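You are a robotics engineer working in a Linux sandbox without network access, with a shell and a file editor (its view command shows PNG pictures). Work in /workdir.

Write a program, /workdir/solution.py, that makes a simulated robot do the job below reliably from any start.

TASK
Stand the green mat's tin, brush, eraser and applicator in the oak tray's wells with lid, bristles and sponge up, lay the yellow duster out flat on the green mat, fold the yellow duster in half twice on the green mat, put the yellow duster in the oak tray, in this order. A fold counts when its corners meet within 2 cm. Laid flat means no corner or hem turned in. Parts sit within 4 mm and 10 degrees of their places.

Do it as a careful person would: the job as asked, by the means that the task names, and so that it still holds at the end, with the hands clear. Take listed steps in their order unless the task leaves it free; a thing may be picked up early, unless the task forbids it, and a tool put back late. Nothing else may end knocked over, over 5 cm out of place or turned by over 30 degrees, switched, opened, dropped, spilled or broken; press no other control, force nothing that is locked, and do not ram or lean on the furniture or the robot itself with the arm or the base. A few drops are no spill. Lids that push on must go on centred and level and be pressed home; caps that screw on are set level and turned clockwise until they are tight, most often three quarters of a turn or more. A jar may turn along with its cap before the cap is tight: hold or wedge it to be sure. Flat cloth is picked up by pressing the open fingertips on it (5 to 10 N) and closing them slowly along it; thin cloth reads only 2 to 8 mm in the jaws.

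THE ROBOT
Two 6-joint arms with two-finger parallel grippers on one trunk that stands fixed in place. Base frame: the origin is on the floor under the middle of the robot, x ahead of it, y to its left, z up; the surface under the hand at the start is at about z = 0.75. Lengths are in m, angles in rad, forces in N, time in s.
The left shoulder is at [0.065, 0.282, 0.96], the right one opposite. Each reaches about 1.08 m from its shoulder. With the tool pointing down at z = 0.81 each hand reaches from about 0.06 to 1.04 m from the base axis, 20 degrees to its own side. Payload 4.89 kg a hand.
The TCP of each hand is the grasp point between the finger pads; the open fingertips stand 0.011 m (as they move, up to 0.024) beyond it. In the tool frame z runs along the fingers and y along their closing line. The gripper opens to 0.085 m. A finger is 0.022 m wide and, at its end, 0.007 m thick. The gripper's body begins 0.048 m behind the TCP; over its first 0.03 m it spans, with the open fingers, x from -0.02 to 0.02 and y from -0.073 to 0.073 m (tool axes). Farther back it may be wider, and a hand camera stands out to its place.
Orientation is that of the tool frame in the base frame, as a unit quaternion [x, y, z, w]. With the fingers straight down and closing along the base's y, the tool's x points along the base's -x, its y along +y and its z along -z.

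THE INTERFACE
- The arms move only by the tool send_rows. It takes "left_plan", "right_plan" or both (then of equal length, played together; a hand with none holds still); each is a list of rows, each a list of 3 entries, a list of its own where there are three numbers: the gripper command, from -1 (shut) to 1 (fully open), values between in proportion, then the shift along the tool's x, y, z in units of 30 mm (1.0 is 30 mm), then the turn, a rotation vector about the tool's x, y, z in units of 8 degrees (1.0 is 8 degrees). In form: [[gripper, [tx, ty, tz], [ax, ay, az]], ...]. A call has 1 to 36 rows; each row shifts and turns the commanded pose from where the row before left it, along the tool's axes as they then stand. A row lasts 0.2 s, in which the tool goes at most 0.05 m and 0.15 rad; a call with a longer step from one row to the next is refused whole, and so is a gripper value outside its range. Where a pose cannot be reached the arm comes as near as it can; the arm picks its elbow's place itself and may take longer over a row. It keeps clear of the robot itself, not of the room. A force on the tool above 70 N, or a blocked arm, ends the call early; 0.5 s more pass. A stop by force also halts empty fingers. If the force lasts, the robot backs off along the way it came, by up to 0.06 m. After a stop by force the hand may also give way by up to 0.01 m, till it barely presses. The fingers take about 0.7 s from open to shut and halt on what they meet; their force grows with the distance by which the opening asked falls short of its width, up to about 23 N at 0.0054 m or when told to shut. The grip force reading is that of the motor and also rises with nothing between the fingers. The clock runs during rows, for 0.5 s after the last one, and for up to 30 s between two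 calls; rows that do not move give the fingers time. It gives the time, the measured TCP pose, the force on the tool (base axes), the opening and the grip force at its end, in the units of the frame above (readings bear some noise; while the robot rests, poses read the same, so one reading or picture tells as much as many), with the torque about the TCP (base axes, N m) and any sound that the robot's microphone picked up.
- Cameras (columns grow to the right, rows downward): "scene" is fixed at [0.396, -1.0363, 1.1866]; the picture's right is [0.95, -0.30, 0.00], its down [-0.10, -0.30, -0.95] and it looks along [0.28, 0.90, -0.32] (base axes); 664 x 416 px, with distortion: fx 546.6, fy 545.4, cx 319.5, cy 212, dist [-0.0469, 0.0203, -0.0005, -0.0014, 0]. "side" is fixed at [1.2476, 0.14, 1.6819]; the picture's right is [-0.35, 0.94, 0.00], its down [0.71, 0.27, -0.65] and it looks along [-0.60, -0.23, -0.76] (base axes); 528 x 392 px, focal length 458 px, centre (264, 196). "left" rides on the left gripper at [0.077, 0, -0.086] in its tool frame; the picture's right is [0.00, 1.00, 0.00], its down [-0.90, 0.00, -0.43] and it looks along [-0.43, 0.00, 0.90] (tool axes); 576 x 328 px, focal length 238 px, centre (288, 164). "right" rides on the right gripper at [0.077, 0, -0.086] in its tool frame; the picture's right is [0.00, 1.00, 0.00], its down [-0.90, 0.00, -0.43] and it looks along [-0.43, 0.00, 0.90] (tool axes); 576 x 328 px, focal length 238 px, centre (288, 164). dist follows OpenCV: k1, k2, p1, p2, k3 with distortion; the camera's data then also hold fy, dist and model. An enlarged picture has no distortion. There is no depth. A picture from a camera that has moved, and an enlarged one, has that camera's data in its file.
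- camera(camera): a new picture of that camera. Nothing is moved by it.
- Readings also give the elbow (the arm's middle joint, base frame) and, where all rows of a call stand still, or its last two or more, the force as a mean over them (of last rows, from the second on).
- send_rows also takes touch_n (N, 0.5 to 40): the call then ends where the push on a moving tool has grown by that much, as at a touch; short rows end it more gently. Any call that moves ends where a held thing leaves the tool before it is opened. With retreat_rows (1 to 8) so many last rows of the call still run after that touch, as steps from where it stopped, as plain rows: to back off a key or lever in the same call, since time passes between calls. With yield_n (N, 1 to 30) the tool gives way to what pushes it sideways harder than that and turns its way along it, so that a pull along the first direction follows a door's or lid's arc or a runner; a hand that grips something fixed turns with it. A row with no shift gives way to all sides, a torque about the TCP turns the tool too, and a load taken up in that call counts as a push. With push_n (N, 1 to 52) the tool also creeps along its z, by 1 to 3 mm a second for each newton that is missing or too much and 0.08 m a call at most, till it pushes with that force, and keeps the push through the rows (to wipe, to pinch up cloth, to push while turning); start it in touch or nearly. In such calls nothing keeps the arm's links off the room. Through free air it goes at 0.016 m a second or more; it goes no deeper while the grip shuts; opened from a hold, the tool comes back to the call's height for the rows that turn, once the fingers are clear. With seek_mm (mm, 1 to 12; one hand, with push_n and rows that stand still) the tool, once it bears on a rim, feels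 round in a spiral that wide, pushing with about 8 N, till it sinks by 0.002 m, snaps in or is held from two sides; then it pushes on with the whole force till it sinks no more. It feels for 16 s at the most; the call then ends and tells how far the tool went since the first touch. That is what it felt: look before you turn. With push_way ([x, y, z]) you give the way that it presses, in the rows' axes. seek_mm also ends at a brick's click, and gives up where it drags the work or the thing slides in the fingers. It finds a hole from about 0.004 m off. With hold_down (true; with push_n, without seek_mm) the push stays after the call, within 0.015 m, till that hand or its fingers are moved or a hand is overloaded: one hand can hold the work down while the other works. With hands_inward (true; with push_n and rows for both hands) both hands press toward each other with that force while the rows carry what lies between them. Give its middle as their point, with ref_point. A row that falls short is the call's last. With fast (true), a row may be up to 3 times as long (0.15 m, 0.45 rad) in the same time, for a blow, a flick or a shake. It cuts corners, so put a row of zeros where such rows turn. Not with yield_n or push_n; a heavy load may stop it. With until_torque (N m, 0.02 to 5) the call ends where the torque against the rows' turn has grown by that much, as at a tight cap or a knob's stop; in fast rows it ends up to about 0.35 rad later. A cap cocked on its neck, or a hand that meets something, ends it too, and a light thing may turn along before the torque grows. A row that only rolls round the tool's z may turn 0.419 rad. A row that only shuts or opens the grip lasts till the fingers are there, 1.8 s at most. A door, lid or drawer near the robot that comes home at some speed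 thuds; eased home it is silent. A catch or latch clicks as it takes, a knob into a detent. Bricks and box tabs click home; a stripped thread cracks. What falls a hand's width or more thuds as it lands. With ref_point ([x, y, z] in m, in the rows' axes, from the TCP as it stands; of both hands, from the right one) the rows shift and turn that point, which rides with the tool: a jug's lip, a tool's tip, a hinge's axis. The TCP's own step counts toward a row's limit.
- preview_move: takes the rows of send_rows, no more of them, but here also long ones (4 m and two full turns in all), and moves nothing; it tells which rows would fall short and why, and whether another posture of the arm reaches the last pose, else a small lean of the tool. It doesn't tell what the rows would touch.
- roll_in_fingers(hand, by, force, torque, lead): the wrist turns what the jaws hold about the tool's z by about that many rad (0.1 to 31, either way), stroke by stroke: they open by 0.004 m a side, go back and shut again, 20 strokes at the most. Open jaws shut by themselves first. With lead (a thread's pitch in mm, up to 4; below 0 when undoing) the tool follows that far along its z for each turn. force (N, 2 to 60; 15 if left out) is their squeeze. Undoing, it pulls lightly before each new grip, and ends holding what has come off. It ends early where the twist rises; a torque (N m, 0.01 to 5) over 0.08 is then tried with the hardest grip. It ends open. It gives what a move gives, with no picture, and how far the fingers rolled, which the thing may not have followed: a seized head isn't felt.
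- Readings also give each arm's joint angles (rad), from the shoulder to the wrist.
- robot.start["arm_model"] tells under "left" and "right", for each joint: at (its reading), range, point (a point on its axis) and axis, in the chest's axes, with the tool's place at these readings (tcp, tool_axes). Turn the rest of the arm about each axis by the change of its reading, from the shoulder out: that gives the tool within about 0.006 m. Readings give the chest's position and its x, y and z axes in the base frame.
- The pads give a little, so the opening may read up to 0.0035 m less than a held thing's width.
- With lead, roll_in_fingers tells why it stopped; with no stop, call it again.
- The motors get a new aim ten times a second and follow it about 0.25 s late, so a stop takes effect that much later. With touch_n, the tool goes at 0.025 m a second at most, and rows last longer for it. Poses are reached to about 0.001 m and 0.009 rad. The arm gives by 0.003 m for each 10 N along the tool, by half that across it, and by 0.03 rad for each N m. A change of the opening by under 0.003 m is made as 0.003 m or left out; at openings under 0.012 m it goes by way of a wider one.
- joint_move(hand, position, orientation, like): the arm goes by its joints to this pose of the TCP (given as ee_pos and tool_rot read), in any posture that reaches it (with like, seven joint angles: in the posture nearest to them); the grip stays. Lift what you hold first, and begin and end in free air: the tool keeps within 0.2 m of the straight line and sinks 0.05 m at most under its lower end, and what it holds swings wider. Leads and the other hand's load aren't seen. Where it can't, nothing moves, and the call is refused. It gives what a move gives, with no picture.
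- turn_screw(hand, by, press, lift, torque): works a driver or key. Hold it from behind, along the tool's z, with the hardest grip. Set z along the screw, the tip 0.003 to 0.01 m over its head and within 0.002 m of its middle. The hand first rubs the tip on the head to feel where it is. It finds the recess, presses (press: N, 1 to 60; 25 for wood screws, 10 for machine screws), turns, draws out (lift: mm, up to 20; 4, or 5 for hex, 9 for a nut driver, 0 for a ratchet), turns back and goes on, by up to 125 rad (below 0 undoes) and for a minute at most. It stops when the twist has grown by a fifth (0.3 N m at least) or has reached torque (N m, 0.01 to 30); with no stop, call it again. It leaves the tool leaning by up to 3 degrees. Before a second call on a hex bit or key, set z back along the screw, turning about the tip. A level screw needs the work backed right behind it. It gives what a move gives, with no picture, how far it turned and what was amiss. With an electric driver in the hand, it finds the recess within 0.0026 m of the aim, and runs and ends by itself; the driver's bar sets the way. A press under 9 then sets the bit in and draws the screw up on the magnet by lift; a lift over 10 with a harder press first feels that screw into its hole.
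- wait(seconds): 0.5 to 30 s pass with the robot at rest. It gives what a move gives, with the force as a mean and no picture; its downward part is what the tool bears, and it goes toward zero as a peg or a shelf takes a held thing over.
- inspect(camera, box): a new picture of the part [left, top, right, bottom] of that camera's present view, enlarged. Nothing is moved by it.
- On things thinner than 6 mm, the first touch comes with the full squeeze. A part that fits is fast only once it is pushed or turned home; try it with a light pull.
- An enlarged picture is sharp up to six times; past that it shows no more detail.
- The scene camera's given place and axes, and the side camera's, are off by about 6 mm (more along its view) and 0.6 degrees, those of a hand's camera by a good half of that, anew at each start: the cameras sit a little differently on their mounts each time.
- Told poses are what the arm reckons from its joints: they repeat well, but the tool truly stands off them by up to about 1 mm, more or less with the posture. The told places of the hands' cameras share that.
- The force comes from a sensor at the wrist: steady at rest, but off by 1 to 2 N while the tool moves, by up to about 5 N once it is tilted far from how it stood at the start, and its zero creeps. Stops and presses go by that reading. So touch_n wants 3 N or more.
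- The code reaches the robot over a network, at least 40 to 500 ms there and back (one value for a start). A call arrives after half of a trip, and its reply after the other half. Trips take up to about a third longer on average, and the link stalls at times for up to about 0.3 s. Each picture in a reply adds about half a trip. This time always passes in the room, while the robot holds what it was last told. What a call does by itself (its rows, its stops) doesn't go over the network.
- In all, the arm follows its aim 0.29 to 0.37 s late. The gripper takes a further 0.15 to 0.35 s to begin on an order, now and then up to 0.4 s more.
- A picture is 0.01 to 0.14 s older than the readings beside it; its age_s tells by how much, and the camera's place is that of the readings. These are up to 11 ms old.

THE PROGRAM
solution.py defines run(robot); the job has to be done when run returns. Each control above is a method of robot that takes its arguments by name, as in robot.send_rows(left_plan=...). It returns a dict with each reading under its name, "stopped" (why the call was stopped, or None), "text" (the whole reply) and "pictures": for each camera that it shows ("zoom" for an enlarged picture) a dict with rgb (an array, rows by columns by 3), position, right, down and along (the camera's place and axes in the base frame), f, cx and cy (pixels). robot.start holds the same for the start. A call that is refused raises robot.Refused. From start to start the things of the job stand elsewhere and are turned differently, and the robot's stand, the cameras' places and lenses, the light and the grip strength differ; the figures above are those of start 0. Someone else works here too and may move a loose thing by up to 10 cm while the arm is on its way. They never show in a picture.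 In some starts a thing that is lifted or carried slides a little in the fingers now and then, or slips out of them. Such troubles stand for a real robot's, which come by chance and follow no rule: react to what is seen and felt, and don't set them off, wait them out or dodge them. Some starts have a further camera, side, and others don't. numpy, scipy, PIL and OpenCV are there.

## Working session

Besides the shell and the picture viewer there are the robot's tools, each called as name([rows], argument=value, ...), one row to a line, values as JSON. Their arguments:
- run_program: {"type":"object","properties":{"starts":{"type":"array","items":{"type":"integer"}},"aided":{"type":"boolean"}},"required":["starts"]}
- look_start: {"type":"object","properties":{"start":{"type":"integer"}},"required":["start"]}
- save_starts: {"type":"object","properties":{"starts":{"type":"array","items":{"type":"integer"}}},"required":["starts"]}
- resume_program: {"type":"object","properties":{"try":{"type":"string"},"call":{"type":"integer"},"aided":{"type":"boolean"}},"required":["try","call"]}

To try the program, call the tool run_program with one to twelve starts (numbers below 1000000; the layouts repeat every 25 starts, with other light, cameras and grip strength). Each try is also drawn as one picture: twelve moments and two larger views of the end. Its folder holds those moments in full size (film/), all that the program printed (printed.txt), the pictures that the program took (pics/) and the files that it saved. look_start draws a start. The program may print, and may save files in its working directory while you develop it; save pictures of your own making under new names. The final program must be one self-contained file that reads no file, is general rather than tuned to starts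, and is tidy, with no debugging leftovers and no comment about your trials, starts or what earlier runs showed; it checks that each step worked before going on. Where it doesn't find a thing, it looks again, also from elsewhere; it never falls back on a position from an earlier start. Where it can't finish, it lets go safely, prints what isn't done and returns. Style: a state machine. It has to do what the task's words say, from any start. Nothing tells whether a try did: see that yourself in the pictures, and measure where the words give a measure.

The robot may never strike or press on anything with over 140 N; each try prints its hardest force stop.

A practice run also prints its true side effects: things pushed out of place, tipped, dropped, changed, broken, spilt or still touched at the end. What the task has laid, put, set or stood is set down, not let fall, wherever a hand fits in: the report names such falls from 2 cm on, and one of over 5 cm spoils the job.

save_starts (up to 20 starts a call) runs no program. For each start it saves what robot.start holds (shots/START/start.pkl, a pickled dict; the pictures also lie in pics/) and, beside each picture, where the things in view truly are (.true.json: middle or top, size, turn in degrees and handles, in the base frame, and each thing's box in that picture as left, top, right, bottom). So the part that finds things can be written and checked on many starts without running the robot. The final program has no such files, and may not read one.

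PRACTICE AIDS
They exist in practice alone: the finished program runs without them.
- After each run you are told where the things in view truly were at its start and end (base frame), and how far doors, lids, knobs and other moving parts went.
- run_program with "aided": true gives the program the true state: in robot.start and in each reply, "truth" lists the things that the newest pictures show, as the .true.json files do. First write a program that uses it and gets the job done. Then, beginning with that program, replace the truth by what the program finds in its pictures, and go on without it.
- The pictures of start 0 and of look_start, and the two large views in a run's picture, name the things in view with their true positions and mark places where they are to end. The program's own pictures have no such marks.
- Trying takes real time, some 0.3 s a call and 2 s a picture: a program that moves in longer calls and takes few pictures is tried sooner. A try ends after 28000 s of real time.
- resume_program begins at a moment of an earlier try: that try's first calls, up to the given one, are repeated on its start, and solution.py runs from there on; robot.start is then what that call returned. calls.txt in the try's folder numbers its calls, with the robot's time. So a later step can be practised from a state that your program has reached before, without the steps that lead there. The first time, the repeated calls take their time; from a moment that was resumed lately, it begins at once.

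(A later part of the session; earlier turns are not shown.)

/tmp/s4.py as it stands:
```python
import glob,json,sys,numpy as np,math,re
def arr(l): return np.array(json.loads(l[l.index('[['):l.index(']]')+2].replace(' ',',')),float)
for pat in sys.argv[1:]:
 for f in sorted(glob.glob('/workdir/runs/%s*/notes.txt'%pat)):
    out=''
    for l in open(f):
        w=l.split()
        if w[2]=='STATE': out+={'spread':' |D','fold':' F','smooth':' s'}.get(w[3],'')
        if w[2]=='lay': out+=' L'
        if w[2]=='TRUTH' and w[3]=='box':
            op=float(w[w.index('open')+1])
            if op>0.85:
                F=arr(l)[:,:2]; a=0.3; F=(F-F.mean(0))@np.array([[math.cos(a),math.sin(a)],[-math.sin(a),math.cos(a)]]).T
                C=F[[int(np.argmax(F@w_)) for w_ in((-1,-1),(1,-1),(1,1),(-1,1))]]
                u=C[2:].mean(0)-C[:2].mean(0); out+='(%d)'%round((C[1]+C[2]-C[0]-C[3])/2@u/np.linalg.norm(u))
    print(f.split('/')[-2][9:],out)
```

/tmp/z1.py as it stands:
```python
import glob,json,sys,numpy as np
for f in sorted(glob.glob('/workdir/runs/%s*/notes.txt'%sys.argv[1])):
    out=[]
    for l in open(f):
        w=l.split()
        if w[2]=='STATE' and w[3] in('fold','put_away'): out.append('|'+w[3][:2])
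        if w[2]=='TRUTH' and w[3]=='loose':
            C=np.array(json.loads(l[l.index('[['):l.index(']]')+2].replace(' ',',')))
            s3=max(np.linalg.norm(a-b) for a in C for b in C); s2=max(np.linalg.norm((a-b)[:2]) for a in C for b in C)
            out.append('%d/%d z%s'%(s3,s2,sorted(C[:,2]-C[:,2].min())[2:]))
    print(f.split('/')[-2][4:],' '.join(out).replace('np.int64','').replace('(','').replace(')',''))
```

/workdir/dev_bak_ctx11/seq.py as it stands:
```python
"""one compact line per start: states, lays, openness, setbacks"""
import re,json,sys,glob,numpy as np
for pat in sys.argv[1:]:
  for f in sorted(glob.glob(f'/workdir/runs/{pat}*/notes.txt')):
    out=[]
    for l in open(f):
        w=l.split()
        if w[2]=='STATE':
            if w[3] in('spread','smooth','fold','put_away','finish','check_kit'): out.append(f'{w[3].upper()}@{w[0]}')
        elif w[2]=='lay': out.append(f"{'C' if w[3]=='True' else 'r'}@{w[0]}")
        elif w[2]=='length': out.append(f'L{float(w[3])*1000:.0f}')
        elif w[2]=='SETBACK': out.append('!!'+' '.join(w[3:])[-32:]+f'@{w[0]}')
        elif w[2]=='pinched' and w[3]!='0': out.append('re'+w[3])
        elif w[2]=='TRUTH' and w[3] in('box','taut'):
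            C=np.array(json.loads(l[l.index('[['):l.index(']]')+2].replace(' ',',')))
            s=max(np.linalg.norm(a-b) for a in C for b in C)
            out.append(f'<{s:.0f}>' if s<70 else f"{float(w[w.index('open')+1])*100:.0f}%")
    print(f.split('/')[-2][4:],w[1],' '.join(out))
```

run_program(starts=[216,219,220,222,226,227,105,107,115,108,118,112], aided=true)

```text
start 216: the program ran to its end; ended at 1024 s after 465 calls; force stops 0; side effects: none; picture: runs/091_start216/film.png
truly, at the start (base frame, m): red dubbin tin middle [0.573, 0.072, 0.773], turned -45.0 degrees; goat-hair buffing brush middle [0.59, -0.013, 0.779], turned -4.0 degrees; sponge-tipped applicator middle [0.592, -0.142, 0.794], turned -90.0 degrees; suede eraser middle [0.592, -0.077, 0.781], turned -10.0 degrees; yellow duster middle [0.632, 0.21, 0.766], its own corners [[0.528, 0.258, 0.754], [0.532, 0.184, 0.759], [0.721, 0.2, 0.751], [0.638, 0.281, 0.753]], 29% lying open; green mat top [0.75, -0.36, 0.759], turned -180.0 degrees; oak tray top [0.858, -0.025, 0.765], turned 180.0 degrees; canvas white lid middle [0.85, 0.26, 0.764], turned -105.0 degrees; steel applicator holder middle [0.592, -0.142, 0.766], turned -90.0 degrees; black polish lid middle [0.86, 0.16, 0.764], turned -80.0 degrees; canvas white tin middle [0.85, 0.26, 0.758], turned -105.0 degrees; black polish tin middle [0.86, 0.16, 0.758], turned -80.0 degrees; black polish dauber middle [0.862, 0.38, 0.764], turned 10.0 degrees; oak valet tray middle [0.812, -0.025, 0.774], turned -90.0 degrees; white-bristled dauber middle [0.863, 0.44, 0.764], turned 5.0 degrees; brown polish lid middle [0.95, 0.22, 0.764], turned -60.0 degrees
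truly, at the end (base frame, m): red dubbin tin middle [0.714, 0.04, 0.779], turned -6.0 degrees; goat-hair buffing brush middle [0.691, -0.063, 0.785], turned -90.0 degrees; sponge-tipped applicator middle [0.737, -0.098, 0.796], turned -50.0 degrees; suede eraser middle [0.735, -0.039, 0.787], turned -90.0 degrees; yellow duster middle [0.678, -0.364, 0.765], its own corners [[0.781, -0.288, 0.76], [0.551, -0.21, 0.767], [0.806, -0.341, 0.773], [0.701, -0.566, 0.763]], 50% lying open; green mat top [0.75, -0.36, 0.759], turned -180.0 degrees; oak tray top [0.858, -0.025, 0.765], turned -180.0 degrees
The duster lies flat, 0.294 by 0.294 m.
The duster lies folded on the mat, its corners within 0.007 m.
check_tray: the duster did not arrive folded in the tray
Not done: the duster laid flat
Not done: the duster folded twice
Not done: the duster in the tray

start 219: the program ran to its end; ended at 978 s after 476 calls; force stops 0; side effects: none; picture: runs/091_start219/film.png
truly, at the start (base frame, m): red dubbin tin middle [0.683, 0.107, 0.773], turned -95.0 degrees; goat-hair buffing brush middle [0.681, 0.037, 0.779], turned 11.0 degrees; sponge-tipped applicator middle [0.692, -0.042, 0.794], turned -90.0 degrees; suede eraser middle [0.621, 0.142, 0.772], turned 91.0 degrees; yellow duster middle [0.752, 0.378, 0.764], its own corners [[0.653, 0.383, 0.751], [0.654, 0.315, 0.758], [0.837, 0.398, 0.751], [0.808, 0.509, 0.751]], 37% lying open; green mat top [0.85, -0.26, 0.759], turned 180.0 degrees; oak tray top [0.958, 0.075, 0.765], turned 180.0 degrees; steel applicator holder middle [0.692, -0.042, 0.766], turned -90.0 degrees; canvas white lid middle [0.95, 0.36, 0.764], turned -105.0 degrees; green mat middle [0.85, -0.14, 0.754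], turned -90.0 degrees; canvas white tin middle [0.95, 0.36, 0.758], turned -105.0 degrees; black polish dauber middle [0.962, 0.48, 0.764], turned 10.0 degrees
truly, at the end (base frame, m): red dubbin tin middle [0.814, 0.139, 0.779], turned -77.0 degrees; goat-hair buffing brush middle [0.792, 0.038, 0.785], turned -90.0 degrees; sponge-tipped applicator middle [0.836, 0.002, 0.796], turned -50.0 degrees; suede eraser middle [0.837, 0.061, 0.787], turned 90.0 degrees; yellow duster middle [0.801, -0.239, 0.76], its own corners [[0.649, -0.383, 0.763], [0.657, -0.09, 0.76], [0.955, -0.095, 0.76], [0.926, -0.378, 0.769]], 97% lying open; green mat top [0.85, -0.26, 0.759], turned 180.0 degrees; oak tray top [0.958, 0.075, 0.765], turned 180.0 degrees
stow: it has been moved
stow: the eraser had to be stood level on the mat first
Not done: the duster laid flat
Not done: the duster folded twice
Not done: the duster in the tray

start 220: the program ran to its end; ended at 1009 s after 498 calls; force stops 0; side effects: none; picture: runs/091_start220/film.png
truly, at the start (base frame, m): red dubbin tin middle [0.654, 0.109, 0.773], turned -142.0 degrees; goat-hair buffing brush middle [0.611, -0.043, 0.779], turned -93.0 degrees; sponge-tipped applicator middle [0.642, -0.142, 0.794], turned -90.0 degrees; suede eraser middle [0.589, -0.167, 0.781], turned -71.0 degrees; yellow duster middle [0.697, 0.272, 0.767], its own corners [[0.594, 0.292, 0.767], [0.609, 0.218, 0.76], [0.791, 0.275, 0.751], [0.755, 0.376, 0.759]], 28% lying open; green mat top [0.8, -0.36, 0.759], turned 180.0 degrees; oak tray top [0.908, -0.025, 0.765], turned 180.0 degrees; steel applicator holder middle [0.642, -0.142, 0.766], turned -90.0 degrees; green mat middle [0.8, -0.24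, 0.754], turned -90.0 degrees
truly, at the end (base frame, m): red dubbin tin middle [0.765, 0.039, 0.779], turned -126.0 degrees; goat-hair buffing brush middle [0.741, -0.063, 0.785], turned -90.0 degrees; sponge-tipped applicator middle [0.785, -0.098, 0.796], turned -109.0 degrees; suede eraser middle [0.786, -0.039, 0.787], turned -90.0 degrees; yellow duster middle [0.705, -0.357, 0.761], its own corners [[0.648, -0.55, 0.773], [0.521, -0.314, 0.752], [0.763, -0.16, 0.76], [0.885, -0.413, 0.765]], 90% lying open; green mat top [0.8, -0.36, 0.759], turned 180.0 degrees; oak tray top [0.908, -0.025, 0.765], turned 180.0 degrees
stow: the tin had to be stood level on the mat first
Not done: the duster laid flat
Not done: the duster folded twice
Not done: the duster in the tray

start 222: the program ran to its end; ended at 1009 s after 494 calls; force stops 0; side effects: none; picture: runs/091_start222/film.png
truly, at the start (base frame, m): red dubbin tin middle [0.705, 0.175, 0.773], turned -124.0 degrees; goat-hair buffing brush middle [0.69, 0.087, 0.779], turned -4.0 degrees; sponge-tipped applicator middle [0.692, -0.042, 0.794], turned -90.0 degrees; suede eraser middle [0.654, 0.012, 0.781], turned 140.0 degrees; yellow duster middle [0.745, 0.307, 0.765], its own corners [[0.667, 0.325, 0.751], [0.644, 0.265, 0.76], [0.841, 0.289, 0.751], [0.785, 0.4, 0.751]], 32% lying open; green mat top [0.85, -0.26, 0.759], turned 180.0 degrees; oak tray top [0.958, 0.075, 0.765], turned 180.0 degrees; steel applicator holder middle [0.692, -0.042, 0.766], turned -90.0 degrees; canvas white lid middle [0.95, 0.36, 0.764], turned -105.0 degrees; black polish lid middle [0.96, 0.26, 0.764], turned -80.0 degrees; canvas white tin middle [0.95, 0.36, 0.758], turned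 -105.0 degrees; black polish tin middle [0.96, 0.26, 0.758], turned -80.0 degrees; black polish dauber middle [0.962, 0.48, 0.764], turned 10.0 degrees; oak valet tray middle [0.912, 0.075, 0.774], turned -90.0 degrees; white-bristled dauber middle [0.963, 0.54, 0.764], turned 5.0 degrees; green mat middle [0.85, -0.14, 0.754], turned -90.0 degrees
truly, at the end (base frame, m): red dubbin tin middle [0.814, 0.138, 0.779], turned -103.0 degrees; goat-hair buffing brush middle [0.792, 0.037, 0.785], turned -90.0 degrees; sponge-tipped applicator middle [0.836, 0.002, 0.796], turned -50.0 degrees; suede eraser middle [0.836, 0.061, 0.787], turned 90.0 degrees; yellow duster middle [0.741, -0.266, 0.758], its own corners [[0.677, -0.45, 0.773], [0.582, -0.203, 0.717], [0.811, -0.069, 0.764], [0.893, -0.321, 0.772]], 94% lying open; green mat top [0.85, -0.26, 0.759], turned -180.0 degrees; oak tray top [0.958, 0.075, 0.765], turned -180.0 degrees
truly, parts that move: brown carton back bottom flap turns from 90 (shut) to 0 (open) degrees: 0 at the start, 0 to 0 on the way, 0 at the end; brown carton right bottom flap turns from 90 (shut) to 0 (open) degrees: -0 at the start, -0 to -0 on the way, -0 at the end; brown carton front bottom flap turns from 90 (shut) to 0 (open) degrees: 0 at the start, 0 to 0 on the way, 0 at the end; brown carton left bottom flap turns from 90 (shut) to 0 (open) degrees: 0 at the start, 0 to 0 on the way, 0 at the end
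lay_out: a hand was stopped: stopped in row 8 (left hand): the held thing left the tool; the commanded pose is now the measured one
Not done: the duster laid flat
Not done: the duster folded twice
Not done: the duster in the tray

start 226: the program ran to its end; ended at 972 s after 510 calls; force stops 0; side effects: none; picture: runs/091_start226/film.png
truly, at the start (base frame, m): red dubbin tin middle [0.709, 0.241, 0.773], turned -167.0 degrees; goat-hair buffing brush middle [0.67, 0.138, 0.779], turned -46.0 degrees; sponge-tipped applicator middle [0.692, 0.008, 0.794], turned -90.0 degrees; suede eraser middle [0.641, 0.055, 0.781], turned 1.0 degrees; yellow duster middle [0.73, 0.434, 0.765], its own corners [[0.626, 0.467, 0.751], [0.628, 0.387, 0.76], [0.809, 0.44, 0.751], [0.78, 0.547, 0.753]], 33% lying open; green mat top [0.85, -0.21, 0.759], turned 180.0 degrees; oak tray top [0.958, 0.125, 0.765], turned 180.0 degrees; steel applicator holder middle [0.692, 0.008, 0.766], turned -90.0 degrees; green mat middle [0.85, -0.09, 0.754], turned -90.0 degrees; canvas white lid middle [0.95, 0.41, 0.764], turned -105.0 degrees
truly, at the end (base frame, m): red dubbin tin middle [0.815, 0.189, 0.779], turned -146.0 degrees; goat-hair buffing brush middle [0.792, 0.087, 0.785], turned -90.0 degrees; sponge-tipped applicator middle [0.836, 0.051, 0.796], turned -47.0 degrees; suede eraser middle [0.836, 0.111, 0.787], turned -90.0 degrees; yellow duster middle [0.777, -0.204, 0.761], its own corners [[0.639, -0.067, 0.772], [0.921, -0.055, 0.767], [0.922, -0.35, 0.76], [0.635, -0.352, 0.771]], 98% lying open; green mat top [0.85, -0.21, 0.759], turned 180.0 degrees; oak tray top [0.958, 0.125, 0.765], turned -180.0 degrees
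The duster lies flat, 0.298 by 0.297 m.
The duster lies folded on the mat, its corners within 0.010 m.
check_tray: the duster did not arrive folded in the tray
smooth: an arm did not get where it was to go: the arm fell short of its aim
Not done: the duster laid flat
Not done: the duster folded twice
Not done: the duster in the tray

start 227: the program ran to its end; ended at 1006 s after 503 calls; force stops 0; side effects: none; picture: runs/091_start227/film.png
truly, at the start (base frame, m): red dubbin tin middle [0.689, 0.256, 0.773], turned -132.0 degrees; goat-hair buffing brush middle [0.689, 0.166, 0.779], turned 159.0 degrees; sponge-tipped applicator middle [0.692, 0.008, 0.794], turned -90.0 degrees; suede eraser middle [0.631, 0.068, 0.781], turned -128.0 degrees; yellow duster middle [0.746, 0.414, 0.765], its own corners [[0.633, 0.411, 0.751], [0.663, 0.341, 0.76], [0.825, 0.438, 0.751], [0.782, 0.528, 0.753]], 31% lying open; green mat top [0.85, -0.21, 0.759], turned 180.0 degrees; oak tray top [0.958, 0.125, 0.765], turned 180.0 degrees; steel applicator holder middle [0.692, 0.008, 0.766], turned -90.0 degrees; green mat middle [0.85, -0.09, 0.754], turned -90.0 degrees
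truly, at the end (base frame, m): red dubbin tin middle [0.813, 0.188, 0.779], turned -117.0 degrees; goat-hair buffing brush middle [0.791, 0.087, 0.785], turned 90.0 degrees; sponge-tipped applicator middle [0.835, 0.052, 0.796], turned -50.0 degrees; suede eraser middle [0.835, 0.111, 0.787], turned -90.0 degrees; yellow duster middle [0.63, -0.177, 0.756], its own corners [[0.695, -0.112, 0.76], [0.717, -0.298, 0.769], [0.688, -0.315, 0.76], [0.652, -0.079, 0.761]], 37% lying open; green mat top [0.85, -0.21, 0.759], turned 180.0 degrees; oak tray top [0.958, 0.125, 0.765], turned 180.0 degrees
stow: the tin had to be stood level on the mat first
stow: it has been moved
stow: the eraser had to be stood level on the mat first
The duster lies flat, 0.293 by 0.294 m.
fold: the strip's end did not come to lie straight
Not done: the duster laid flat
Not done: the duster folded twice
Not done: the duster in the tray

start 105: the program ran to its end; ended at 728 s after 423 calls; force stops 0; side effects: none; picture: runs/091_start105/film.png
truly, at the start (base frame, m): red dubbin tin middle [0.536, 0.186, 0.773], turned 81.0 degrees; goat-hair buffing brush middle [0.54, 0.087, 0.779], turned -4.0 degrees; sponge-tipped applicator middle [0.542, -0.042, 0.794], turned -90.0 degrees; suede eraser middle [0.482, -0.088, 0.781], turned -158.0 degrees; yellow duster middle [0.61, 0.346, 0.766], its own corners [[0.518, 0.379, 0.751], [0.513, 0.301, 0.76], [0.711, 0.343, 0.751], [0.696, 0.427, 0.751]], 32% lying open; green mat top [0.7, -0.26, 0.759], turned -180.0 degrees; oak tray top [0.808, 0.075, 0.765], turned -180.0 degrees; steel applicator holder middle [0.542, -0.042, 0.766], turned -90.0 degrees; canvas white lid middle [0.8, 0.36, 0.764], turned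 -105.0 degrees; green mat middle [0.7, -0.14, 0.754], turned -90.0 degrees; canvas white tin middle [0.8, 0.36, 0.758], turned -105.0 degrees; black polish lid middle [0.81, 0.26, 0.764], turned -80.0 degrees; black polish tin middle [0.81, 0.26, 0.758], turned -80.0 degrees; black polish dauber middle [0.812, 0.48, 0.764], turned 10.0 degrees; white-bristled dauber middle [0.813, 0.54, 0.764], turned 5.0 degrees; oak valet tray middle [0.762, 0.075, 0.774], turned -90.0 degrees
truly, at the end (base frame, m): red dubbin tin middle [0.665, 0.14, 0.779], turned 101.0 degrees; goat-hair buffing brush middle [0.641, 0.037, 0.785], turned -90.0 degrees; sponge-tipped applicator middle [0.686, 0.002, 0.796], turned -50.0 degrees; suede eraser middle [0.686, 0.062, 0.787], turned 90.0 degrees; yellow duster middle [0.809, 0.08, 0.769], its own corners [[0.877, 0.017, 0.766], [0.875, 0.006, 0.771], [0.875, 0.004, 0.772], [0.873, 0.012, 0.766]], 25% lying open; green mat top [0.7, -0.26, 0.759], turned -180.0 degrees; oak tray top [0.808, 0.075, 0.765], turned -180.0 degrees; beige rag middle [0.642, -0.619, 0.767], its own corners [[0.653, -0.625, 0.753], [0.725, -0.666, 0.753], [0.575, -0.721, 0.757], [0.57, -0.579, 0.753]], 38% lying open
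stow: the eraser had to be stood level on the mat first
The duster lies flat, 0.299 by 0.297 m.
The duster lies folded on the mat, its corners within 0.010 m.
The duster lies in the tray, its corners within 0.006 m.

start 107: the program ran to its end; ended at 1020 s after 543 calls; force stops 0; side effects: none; picture: runs/091_start107/film.png
truly, at the start (base frame, m): red dubbin tin middle [0.556, 0.215, 0.773], turned 130.0 degrees; goat-hair buffing brush middle [0.59, 0.137, 0.779], turned -4.0 degrees; sponge-tipped applicator middle [0.592, 0.008, 0.794], turned -90.0 degrees; suede eraser middle [0.533, 0.027, 0.781], turned -106.0 degrees; yellow duster middle [0.648, 0.433, 0.767], its own corners [[0.562, 0.451, 0.751], [0.57, 0.38, 0.765], [0.734, 0.445, 0.751], [0.641, 0.527, 0.751]], 26% lying open; green mat top [0.75, -0.21, 0.759], turned 180.0 degrees; oak tray top [0.858, 0.125, 0.765], turned 180.0 degrees; steel applicator holder middle [0.592, 0.008, 0.766], turned -90.0 degrees; green mat middle [0.75, -0.09, 0.754], turned -90.0 degrees; oak valet tray middle [0.812, 0.125, 0.774], turned -90.0 degrees; black polish lid middle [0.86, 0.31, 0.764], turned -80.0 degrees; canvas white lid middle [0.85, 0.41, 0.764], turned -105.0 degrees; black polish tin middle [0.86, 0.31, 0.758], turned -80.0 degrees; canvas white tin middle [0.85, 0.41, 0.758], turned -105.0 degrees
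truly, at the end (base frame, m): red dubbin tin middle [0.715, 0.189, 0.779], turned 149.0 degrees; goat-hair buffing brush middle [0.69, 0.087, 0.785], turned -90.0 degrees; sponge-tipped applicator middle [0.736, 0.051, 0.796], turned -50.0 degrees; suede eraser middle [0.736, 0.11, 0.787], turned -90.0 degrees; yellow duster middle [0.63, -0.106, 0.766], its own corners [[0.525, -0.115, 0.76], [0.567, -0.201, 0.764], [0.558, -0.192, 0.773], [0.674, -0.03, 0.769]], 31% lying open; green mat top [0.75, -0.21, 0.759], turned -180.0 degrees; oak tray top [0.858, 0.125, 0.765], turned -180.0 degrees; beige rag middle [0.692, -0.569, 0.767], its own corners [[0.703, -0.575, 0.753], [0.775, -0.616, 0.753], [0.624, -0.672, 0.757], [0.62, -0.529, 0.753]], 38% lying open
stow: the eraser had to be stood level on the mat first
spread: no two opposite corners of the duster could be taken
The duster lies flat, 0.293 by 0.296 m.
Not done: the duster folded twice
Not done: the duster in the tray

start 115: the program ran to its end; ended at 959 s after 548 calls; force stops 0; side effects: none; picture: runs/091_start115/film.png
truly, at the start (base frame, m): red dubbin tin middle [0.673, 0.205, 0.773], turned -96.0 degrees; goat-hair buffing brush middle [0.69, 0.087, 0.779], turned -4.0 degrees; sponge-tipped applicator middle [0.692, -0.042, 0.794], turned -90.0 degrees; suede eraser middle [0.677, 0.039, 0.781], turned 157.0 degrees; yellow duster middle [0.747, 0.348, 0.768], its own corners [[0.655, 0.389, 0.751], [0.658, 0.305, 0.762], [0.839, 0.332, 0.751], [0.763, 0.443, 0.751]], 27% lying open; green mat top [0.85, -0.26, 0.759], turned 180.0 degrees; oak tray top [0.958, 0.075, 0.765], turned 180.0 degrees; steel applicator holder middle [0.692, -0.042, 0.766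], turned -90.0 degrees; green mat middle [0.85, -0.14, 0.754], turned -90.0 degrees
truly, at the end (base frame, m): red dubbin tin middle [0.815, 0.138, 0.779], turned -138.0 degrees; goat-hair buffing brush middle [0.792, 0.037, 0.785], turned -90.0 degrees; sponge-tipped applicator middle [0.836, 0.001, 0.796], turned -50.0 degrees; suede eraser middle [0.836, 0.061, 0.787], turned 90.0 degrees; yellow duster middle [0.962, 0.075, 0.768], its own corners [[1.034, 0.007, 0.769], [1.03, 0.013, 0.766], [1.033, 0.008, 0.767], [1.034, 0.007, 0.768]], 26% lying open; green mat top [0.85, -0.26, 0.759], turned 180.0 degrees; oak tray top [0.958, 0.075, 0.765], turned 180.0 degrees
stow: the tin had to be stood level on the mat first
stow: it slipped out of the fingers
stow: it has been moved
stow: it slipped out of the fingers
The duster lies flat, 0.298 by 0.295 m.
fold: the duster is not in the fingers
The duster lies flat, 0.296 by 0.299 m.
The duster lies folded on the mat, its corners within 0.012 m.
The duster lies in the tray, its corners within 0.008 m.

start 108: the program ran to its end; ended at 823 s after 410 calls; force stops 0; side effects: none; picture: runs/091_start108/film.png
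truly, at the start (base frame, m): red dubbin tin middle [0.559, 0.079, 0.773], turned -118.0 degrees; goat-hair buffing brush middle [0.572, -0.036, 0.779], turned -144.0 degrees; sponge-tipped applicator middle [0.592, -0.142, 0.794], turned -90.0 degrees; suede eraser middle [0.537, -0.202, 0.781], turned -55.0 degrees; yellow duster middle [0.632, 0.245, 0.766], its own corners [[0.56, 0.294, 0.751], [0.531, 0.218, 0.76], [0.722, 0.226, 0.751], [0.71, 0.33, 0.751]], 30% lying open; green mat top [0.75, -0.36, 0.759], turned 180.0 degrees; oak tray top [0.858, -0.025, 0.765], turned 180.0 degrees; steel applicator holder middle [0.592, -0.142, 0.766], turned -90.0 degrees; green mat middle [0.75, -0.24, 0.754], turned -90.0 degrees; oak valet tray middle [0.812, -0.025, 0.774], turned -90.0 degrees
truly, at the end (base frame, m): red dubbin tin middle [0.711, 0.04, 0.779], turned -79.0 degrees; goat-hair buffing brush middle [0.685, -0.061, 0.785], turned 89.0 degrees; sponge-tipped applicator middle [0.729, -0.097, 0.796], turned -51.0 degrees; suede eraser middle [0.73, -0.038, 0.787], turned -91.0 degrees; yellow duster middle [0.85, -0.027, 0.768], its own corners [[0.914, -0.103, 0.767], [0.913, -0.103, 0.77], [0.914, -0.102, 0.772], [0.913, -0.101, 0.766]], 26% lying open; green mat top [0.75, -0.36, 0.759], turned 180.0 degrees; oak tray top [0.853, -0.026, 0.765], turned 179.0 degrees; steel applicator holder middle [0.592, -0.142, 0.766], turned -90.0 degrees
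stow: the brush did not go into its well
stow: the eraser had to be stood level on the mat first
The duster lies flat, 0.299 by 0.297 m.
The duster lies folded on the mat, its corners within 0.009 m.
The duster lies in the tray, its corners within 0.005 m.

start 118: the program ran to its end; ended at 711 s after 366 calls; force stops 0; side effects: none; picture: runs/091_start118/film.png
truly, at the start (base frame, m): red dubbin tin middle [0.626, 0.123, 0.773], turned -157.0 degrees; goat-hair buffing brush middle [0.64, 0.037, 0.779], turned -4.0 degrees; sponge-tipped applicator middle [0.642, -0.092, 0.794], turned -90.0 degrees; suede eraser middle [0.59, -0.051, 0.781], turned 61.0 degrees; yellow duster middle [0.667, 0.306, 0.77], its own corners [[0.584, 0.334, 0.755], [0.58, 0.26, 0.76], [0.769, 0.305, 0.751], [0.673, 0.401, 0.758]], 24% lying open; green mat top [0.8, -0.31, 0.759], turned 180.0 degrees; oak tray top [0.908, 0.025, 0.765], turned 180.0 degrees; steel applicator holder middle [0.642, -0.092, 0.766], turned -90.0 degrees; green mat middle [0.8, -0.19, 0.754], turned -90.0 degrees; oak valet tray middle [0.862, 0.025, 0.774], turned -90.0 degrees; canvas white lid middle [0.9, 0.31, 0.764], turned -105.0 degrees; canvas white tin middle [0.9, 0.31, 0.758], turned -105.0 degrees; black polish dauber middle [0.912, 0.43, 0.764], turned 10.0 degrees
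truly, at the end (base frame, m): red dubbin tin middle [0.763, 0.089, 0.779], turned -135.0 degrees; goat-hair buffing brush middle [0.742, -0.013, 0.785], turned -90.0 degrees; sponge-tipped applicator middle [0.786, -0.048, 0.796], turned -50.0 degrees; suede eraser middle [0.785, 0.01, 0.787], turned 90.0 degrees; yellow duster middle [0.913, 0.025, 0.768], its own corners [[0.987, -0.041, 0.766], [0.981, -0.044, 0.768], [0.982, -0.042, 0.776], [0.985, -0.04, 0.766]], 26% lying open; green mat top [0.8, -0.31, 0.759], turned 180.0 degrees; oak tray top [0.908, 0.025, 0.765], turned 180.0 degrees
truly, parts that move: brown carton back bottom flap turns from 90 (shut) to 0 (open) degrees: 0 at the start, 0 to 0 on the way, 0 at the end; brown carton right bottom flap turns from 90 (shut) to 0 (open) degrees: -0 at the start, -0 to -0 on the way, -0 at the end; brown carton front bottom flap turns from 90 (shut) to 0 (open) degrees: 0 at the start, 0 to 0 on the way, 0 at the end; brown carton left bottom flap turns from 90 (shut) to 0 (open) degrees: 0 at the start, 0 to 0 on the way, 0 at the end
The duster lies flat, 0.298 by 0.296 m.
The duster lies folded on the mat, its corners within 0.013 m.
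The duster lies in the tray, its corners within 0.005 m.

start 112: the program ran to its end; ended at 722 s after 392 calls; force stops 0; side effects: none; picture: runs/091_start112/film.png
truly, at the start (base frame, m): red dubbin tin middle [0.595, 0.165, 0.773], turned 38.0 degrees; goat-hair buffing brush middle [0.64, 0.087, 0.779], turned -4.0 degrees; sponge-tipped applicator middle [0.642, -0.042, 0.794], turned -90.0 degrees; suede eraser middle [0.606, 0.03, 0.781], turned -43.0 degrees; yellow duster middle [0.71, 0.305, 0.766], its own corners [[0.605, 0.318, 0.767], [0.624, 0.246, 0.758], [0.807, 0.33, 0.751], [0.699, 0.389, 0.751]], 29% lying open; green mat top [0.8, -0.26, 0.759], turned 180.0 degrees; oak tray top [0.908, 0.075, 0.765], turned 180.0 degrees; steel applicator holder middle [0.642, -0.042, 0.766], turned -90.0 degrees; green mat middle [0.8, -0.14, 0.754], turned -90.0 degrees; canvas white lid middle [0.9, 0.36, 0.764], turned -105.0 degrees; black polish dauber middle [0.912, 0.48, 0.764], turned 10.0 degrees; canvas white tin middle [0.9, 0.36, 0.758], turned -105.0 degrees; white-bristled dauber middle [0.913, 0.54, 0.764], turned 5.0 degrees; black polish lid middle [0.91, 0.26, 0.764], turned -80.0 degrees; oak valet tray middle [0.862, 0.075, 0.774], turned -90.0 degrees; black polish tin middle [0.91, 0.26, 0.758], turned -80.0 degrees
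truly, at the end (base frame, m): red dubbin tin middle [0.764, 0.138, 0.779], turned 69.0 degrees; goat-hair buffing brush middle [0.741, 0.036, 0.785], turned -90.0 degrees; sponge-tipped applicator middle [0.786, 0.002, 0.796], turned -50.0 degrees; suede eraser middle [0.786, 0.06, 0.787], turned -90.0 degrees; yellow duster middle [0.916, 0.07, 0.768], its own corners [[0.991, 0.006, 0.773], [0.992, 0.01, 0.773], [0.99, 0.008, 0.767], [0.989, 0.011, 0.766]], 26% lying open; green mat top [0.8, -0.26, 0.759], turned 180.0 degrees; oak tray top [0.908, 0.075, 0.765], turned 180.0 degrees
truly, parts that move: brown carton back bottom flap turns from 90 (shut) to 0 (open) degrees: 0 at the start, 0 to 0 on the way, 0 at the end; brown carton right bottom flap turns from 90 (shut) to 0 (open) degrees: -0 at the start, -0 to -0 on the way, -0 at the end; brown carton back wall turns from 90 (shut) to 0 (open) degrees: 178 at the start, 178 to 178 on the way, 178 at the end; brown carton front bottom flap turns from 90 (shut) to 0 (open) degrees: 0 at the start, 0 to 0 on the way, 0 at the end; brown carton left bottom flap turns from 90 (shut) to 0 (open) degrees: 0 at the start, 0 to 0 on the way, 0 at the end; brown carton left wall turns from 90 (shut) to 0 (open) degrees: 2 at the start, 2 to 2 on the way, 2 at the end
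stow: it slipped out of the fingers
stow: it has been moved
The duster lies flat, 0.293 by 0.294 m.
The duster lies folded on the mat, its corners within 0.011 m.
The duster lies in the tray, its corners within 0.011 m.
```

```bash
cd /workdir/dev; ls; ls /workdir | tail -30; wc -l p*.py; python3 /tmp/s4.py 091
```

```text
__pycache__
base.py
build.py
cam.py
dbg.py
e1.py
e10.py
e11.py
e12.py
e13.py
e14.py
e15.py
e16.py
e17.py
e18.py
e2.py
e20.py
e21.py
e22.py
e23.py
e3.py
e4.py
e5.py
e6.py
e7.py
e8.py
e9.py
ed.py
final_A.txt
fo.py
kin.py
ll.py
mont.py
nn.py
off.py
offc.py
p1_motion.py
p2_vision.py
p3_shapes.py
p4_eyes.py
p5_kit.py
p6_outline.py
p7_cloth.py
p8_duster.py
p9_job.py
pa.py
pb.py
pc.py
pic.py
py
queue
rj.txt
rs.py
seq.py
show.py
stackset.py
x.py
dev
dev_bak_090
dev_bak_ctx11
dev_bak_ctx5
dev_bak_ctx7
dev_bak_ctx8
pics
runs
shots
solution.py
start0
tools_show.py
   202 p1_motion.py
   152 p2_vision.py
   187 p3_shapes.py
    95 p4_eyes.py
   263 p5_kit.py
   165 p6_outline.py
   249 p7_cloth.py
   438 p8_duster.py
   216 p9_job.py
     8 pa.py
    30 pb.py
    40 pc.py
     8 pic.py
  2053 total
105  |D L L(1) s(-2) F
107  |D |D L L L(41) L(-24) s(-13) s(-12) L(18) L(-13) s(-9) F
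108  |D L L(-1) s(-3) F
112  |D L(-10) L(14) L(-7) s(-8) F
115  |D L L(2) s(3) F |D L(-10) L(-3) s(-2) F
118  |D L(1) L(1) s(0) F
216  |D L L(-5) s(-1) F |D |D
219  |D L L(8) L(15) L(0) s(8) L(-14) s(-7) L(4) L(17) s(16) L(16) s(18) |D
220  |D L L |D L L(7) L L L
222  |D L L |D L(-12) L(8) L(13) L |D L |D L L
226  |D L(-15) L(-1) s(-2) F |D L(-13) L(4) s(8) L
227  |D L |D L L(3) s(2) F |D L L
```

```bash
cd /workdir/dev; ./py seq.py 091 2>&1 | cut -c1-420; python3 /tmp/s3.py 091; python3 /tmp/s2.py 091; python3 /tmp/z1.py 091
```

```text
start105 t=723 !! be stood level on the mat first@94 CH@144 SP@178 L297 L284 L348 55% r@248 85% C@264 99% SM@280 100% FO@294 <11|11> <11|10> PU@347 <14|6> **DONE** CH@373 CH@406
start107 t=1015 !! be stood level on the mat first@93 CH@142 SP@176 L272 L272 L294 L322 L307 L331 L326 L320 !!ers of the duster could be taken@318 SP@326 L339 50% r@358 61% r@375 72% r@392 92% C@409 97% SM@426 96% SM@448 96% C@462 96% C@478 96% SM@495 97% FO@509
start108 t=818 !!e brush did not go into its well@71 !! be stood level on the mat first@116 CH@166 SP@200 L306 L297 L345 51% r@267 83% C@283 97% SM@299 98% FO@313 <9|10> <9|9> PU@366 <6|5> **DONE** CH@393
start112 t=716 !!it slipped out of the fingers@39 !!it has been moved@79 CH@153 SP@187 L379 52% r@225 91% C@242 94% C@259 97% SM@276 98% FO@295 <9|13> <9|11> PU@348 <9|11> **DONE** CH@375
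start115 t=954 !! be stood level on the mat first@42 !!it slipped out of the fingers@84 !!it has been moved@96 !!it slipped out of the fingers@139 CH@188 SP@222 L349 52% r@261 83% C@278 99% SM@294 99% FO@311 !!the duster is not in the fingers@318 SP@322 re1 L360 47% r@368 90% C@385 99% SM@401 100% FO@418 <12|16> <12|16> <12|12> PU@485 <16|9> <8|8> **DONE** CH@531
start118 t=705 CH@120 SP@154 L320 L316 L335 51% r@224 96% C@240 98% SM@256 99% FO@270 <18|15> <16|13> PU@323 <11|5> **DONE** CH@349
start216 t=1018 CH@120 SP@154 L350 54% r@192 80% C@208 95% SM@225 98% FO@242 <12|15> <13|14> <10|7> PU@309 <23|22> !!id not arrive folded in the tray@336 SP@339 L283 L291 L332 L346 38% SP@419 L219 L343
start219 t=973 !!it has been moved@34 !! be stood level on the mat first@106 CH@156 SP@190 L274 L333 L339 53% r@260 73% r@276 90% r@293 97% C@310 96% SM@326 96% C@343 96% SM@360 96% r@379 96% C@396 95% SM@413 99% C@435 96% SM@452 97% SP@474
start220 t=1004 !! be stood level on the mat first@43 CH@159 SP@178 L300 L253 L306 L284 L312 L289 L343 56% r@323 re1 45% r@344 41% SP@360 L367 46% r@415 80% r@432 91% r@449 84% r@466 83% r@483
start222 t=1003 CH@118 SP@152 L336 55% r@187 82% r@203 re1 63% SP@233 re1 L342 46% r@282 89% C@299 96% C@316 96% C@333 re1 re2 !!ded pose is now the measured one@350 24% SP@362 L257 L337 50% r@410 47% SP@427 L385 45% r@462 80% r@479
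start226 t=966 CH@121 SP@155 L331 L339 50% r@209 91% C@226 98% SM@242 98% FO@256 <10|13> <10|13> <8|10> PU@323 <33|31> <32|32> !!id not arrive folded in the tray@366 SP@369 L228 L383 53% r@450 87% C@466 99% SM@483 98% r@500 !!o: the arm fell short of its aim@504
start227 t=1001 !! be stood level on the mat first@43 !!it has been moved@80 !! be stood level on the mat first@124 CH@173 SP@207 L327 L327 L355 52% r@274 33% SP@291 L380 47% r@323 78% C@340 95% SM@356 97% FO@370 !!end did not come to lie straight@398 SP@402 L251 L330 L362 53% r@466 54% r@483 re1
091 105 size [299. 297.] true skew R,L  -1  -2 est   2  -3 z [9 0 0 7] hang0 1.0 3.0 strip [-0.  1.] [1. 5.] hover [-3. 11.] dz -5.0
091 107 size [293. 296.] true skew R,L  -9  -8 est  -6  -5 z [16  7 13  9] hang0 -3.0 -5.0 strip [-1.  4.] [-4. 15.] hover [ 40. -83.] dz 120.0
091 108 size [299. 297.] true skew R,L  -2  -5 est   2  -7 z [11  0  0  9] hang0 -5.0 2.0 strip [0. 0.] [4. 8.] hover [2. 2.] dz -1.0
091 112 size [294. 294.] true skew R,L  -3 -12 est  -6 -14 z [0 4 0 5] hang0 -5.0 -3.0 strip [-7.  1.] [-3. -2.] hover [6. 3.] dz 3.0
091 115 size [296. 299.] true skew R,L  -7   2 est  -9   2 z [0 5 3 1] hang0 -0.0 -4.0 strip [3. 2.] [-2.  2.] hover [2. 9.] dz -6.0
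091 118 size [298. 296.] true skew R,L  -2   2 est   3  -1 z [10  0  0 11] hang0 -2.0 2.0 strip [1. 2.] [1. 3.] hover [2. 1.] dz -4.0
091 216 size [294. 294.] true skew R,L  -4   1 est  -1  -1 z [10  0  0  8] hang0 -1.0 0.0 strip [1. 1.] [-0.  5.] hover [-2. 11.] dz -6.0
091 226 size [298. 297.] true skew R,L  -2  -2 est   2  -2 z [10  0  0  5] hang0 -2.0 5.0 strip [3. 1.] [5. 2.] hover [-3.  5.] dz -5.0
091 227 size [293. 294.] true skew R,L  -0   5 est   1   2 z [1 0 0 4] hang0 1.0 -3.0 strip [ 3. -1.] [-4. -8.] hover [-2.  6.] dz -5.0
tL tR eL eR h0 h1 nx ny fx fy hx hy dz size
[ -1.3  -2.5  -3.   -0.7  -1.6   0.2   0.5   0.9   0.2   1.9   0.2   6.   -3.6 296.2] [4.9 1.9 4.9 3.9 2.2 3.1 3.1 0.9 3.  4.6 3.  3.7 2.9 2.3]
[[ 0.89 -0.02  0.92  0.27  0.64  0.21  1.   -0.07  0.24  0.02 -0.7   0.3  -0.9   0.23]
 [-0.12  0.18 -0.07  0.57 -0.31  0.91  0.24  0.15  1.    0.73 -0.31 -0.2  -0.11  0.84]
 [-0.57 -0.3  -0.62 -0.54 -0.7  -0.49 -0.7   0.28 -0.31 -0.04  1.   -0.58  0.78 -0.25]
 [ 0.3  -0.4   0.42 -0.24  0.71 -0.12  0.3   0.07 -0.2   0.09 -0.58  1.   -0.61 -0.11]
 [-0.87  0.16 -0.94 -0.18 -0.83 -0.18 -0.9  -0.12 -0.11 -0.08  0.78 -0.61  1.   -0.16]]
091 105 right -1.571 0.07692 gap 0.0031 short [6.325 0] | before -8,3 -3,5 0,7 | pinched -8,4 -8,4 6,5 | in -11,3 -12,3 -5,5 | at [ 525. -280.]
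091 108 right -1.571 0.03077 gap 0.0027 short [5.375 0] | before 1,0 6,-1 2,2 | pinched -8,-1 -5,-2 5,2 | in 0,1 0,0 2,1 | at [ 568. -360.]
091 112 right 1.571 0.3385 gap 0.0053 short [3.525 6.575] | before -5,0 -2,-3 -6,-3 | pinched -15,-1 -12,-2 -11,-1 | in -4,-2 0,-4 -2,-2 | at [ 612. -264.]
091 115 right 1.571 0.5385 gap 0.0032 short [0 4.775] | before 1,-3 2,-1 5,8 | pinched -5,-4 -5,-2 11,6 | in -1,0 -1,0 4,0 | at [ 662. -276.]
091 118 right 1.571 0.2462 gap 0.0027 short [6.9 5.075] | before 1,5 8,5 3,2 | pinched -8,7 -6,6 5,3 | in -3,5 -1,5 1,2 | at [ 606. -308.]
091 216 right -1.571 0.04615 gap 0.0029 short [0 0] | before 1,2 3,0 2,7 | pinched -1,1 5,-3 9,4 | in 1,1 19,-9 2,5 | at [ 553. -375.]
091 226 left -1.571 0.7796 gap 0.0036 short [3.275 4.75] | before 2,-2 1,-2 4,-5 | pinched -1,-5 -4,-2 1,-5 | in 21,-25 0,0 2,-2 | at [ 685. -206.]
start105 |fo 11/8 z[7, 8] 11/8 z[7, 8] |pu 14/13 z[5, 6]
start107 |fo
start108 |fo 9/6 z[5, 8] 8/6 z[5, 7] |pu 6/2 z[4, 6]
start112 |fo 8/6 z[6, 8] 8/6 z[6, 8] |pu 8/5 z[7, 7]
start115 |fo |fo 11/11 z[1, 4] 11/11 z[1, 4] 11/11 z[2, 4] |pu 15/5 z[13, 15] 7/7 z[2, 3]
start118 |fo 18/10 z[7, 15] 16/9 z[6, 13] |pu 11/6 z[2, 10]
start216 |fo 12/11 z[5, 7] 12/11 z[6, 7] 9/7 z[7, 7] |pu 23/22 z[4, 6]
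start219 
start220 
start222 
start226 |fo 10/7 z[6, 7] 9/7 z[6, 6] 7/6 z[6, 7] |pu 33/32 z[1, 8] 31/31 z[2, 8]
start227 |fo
```

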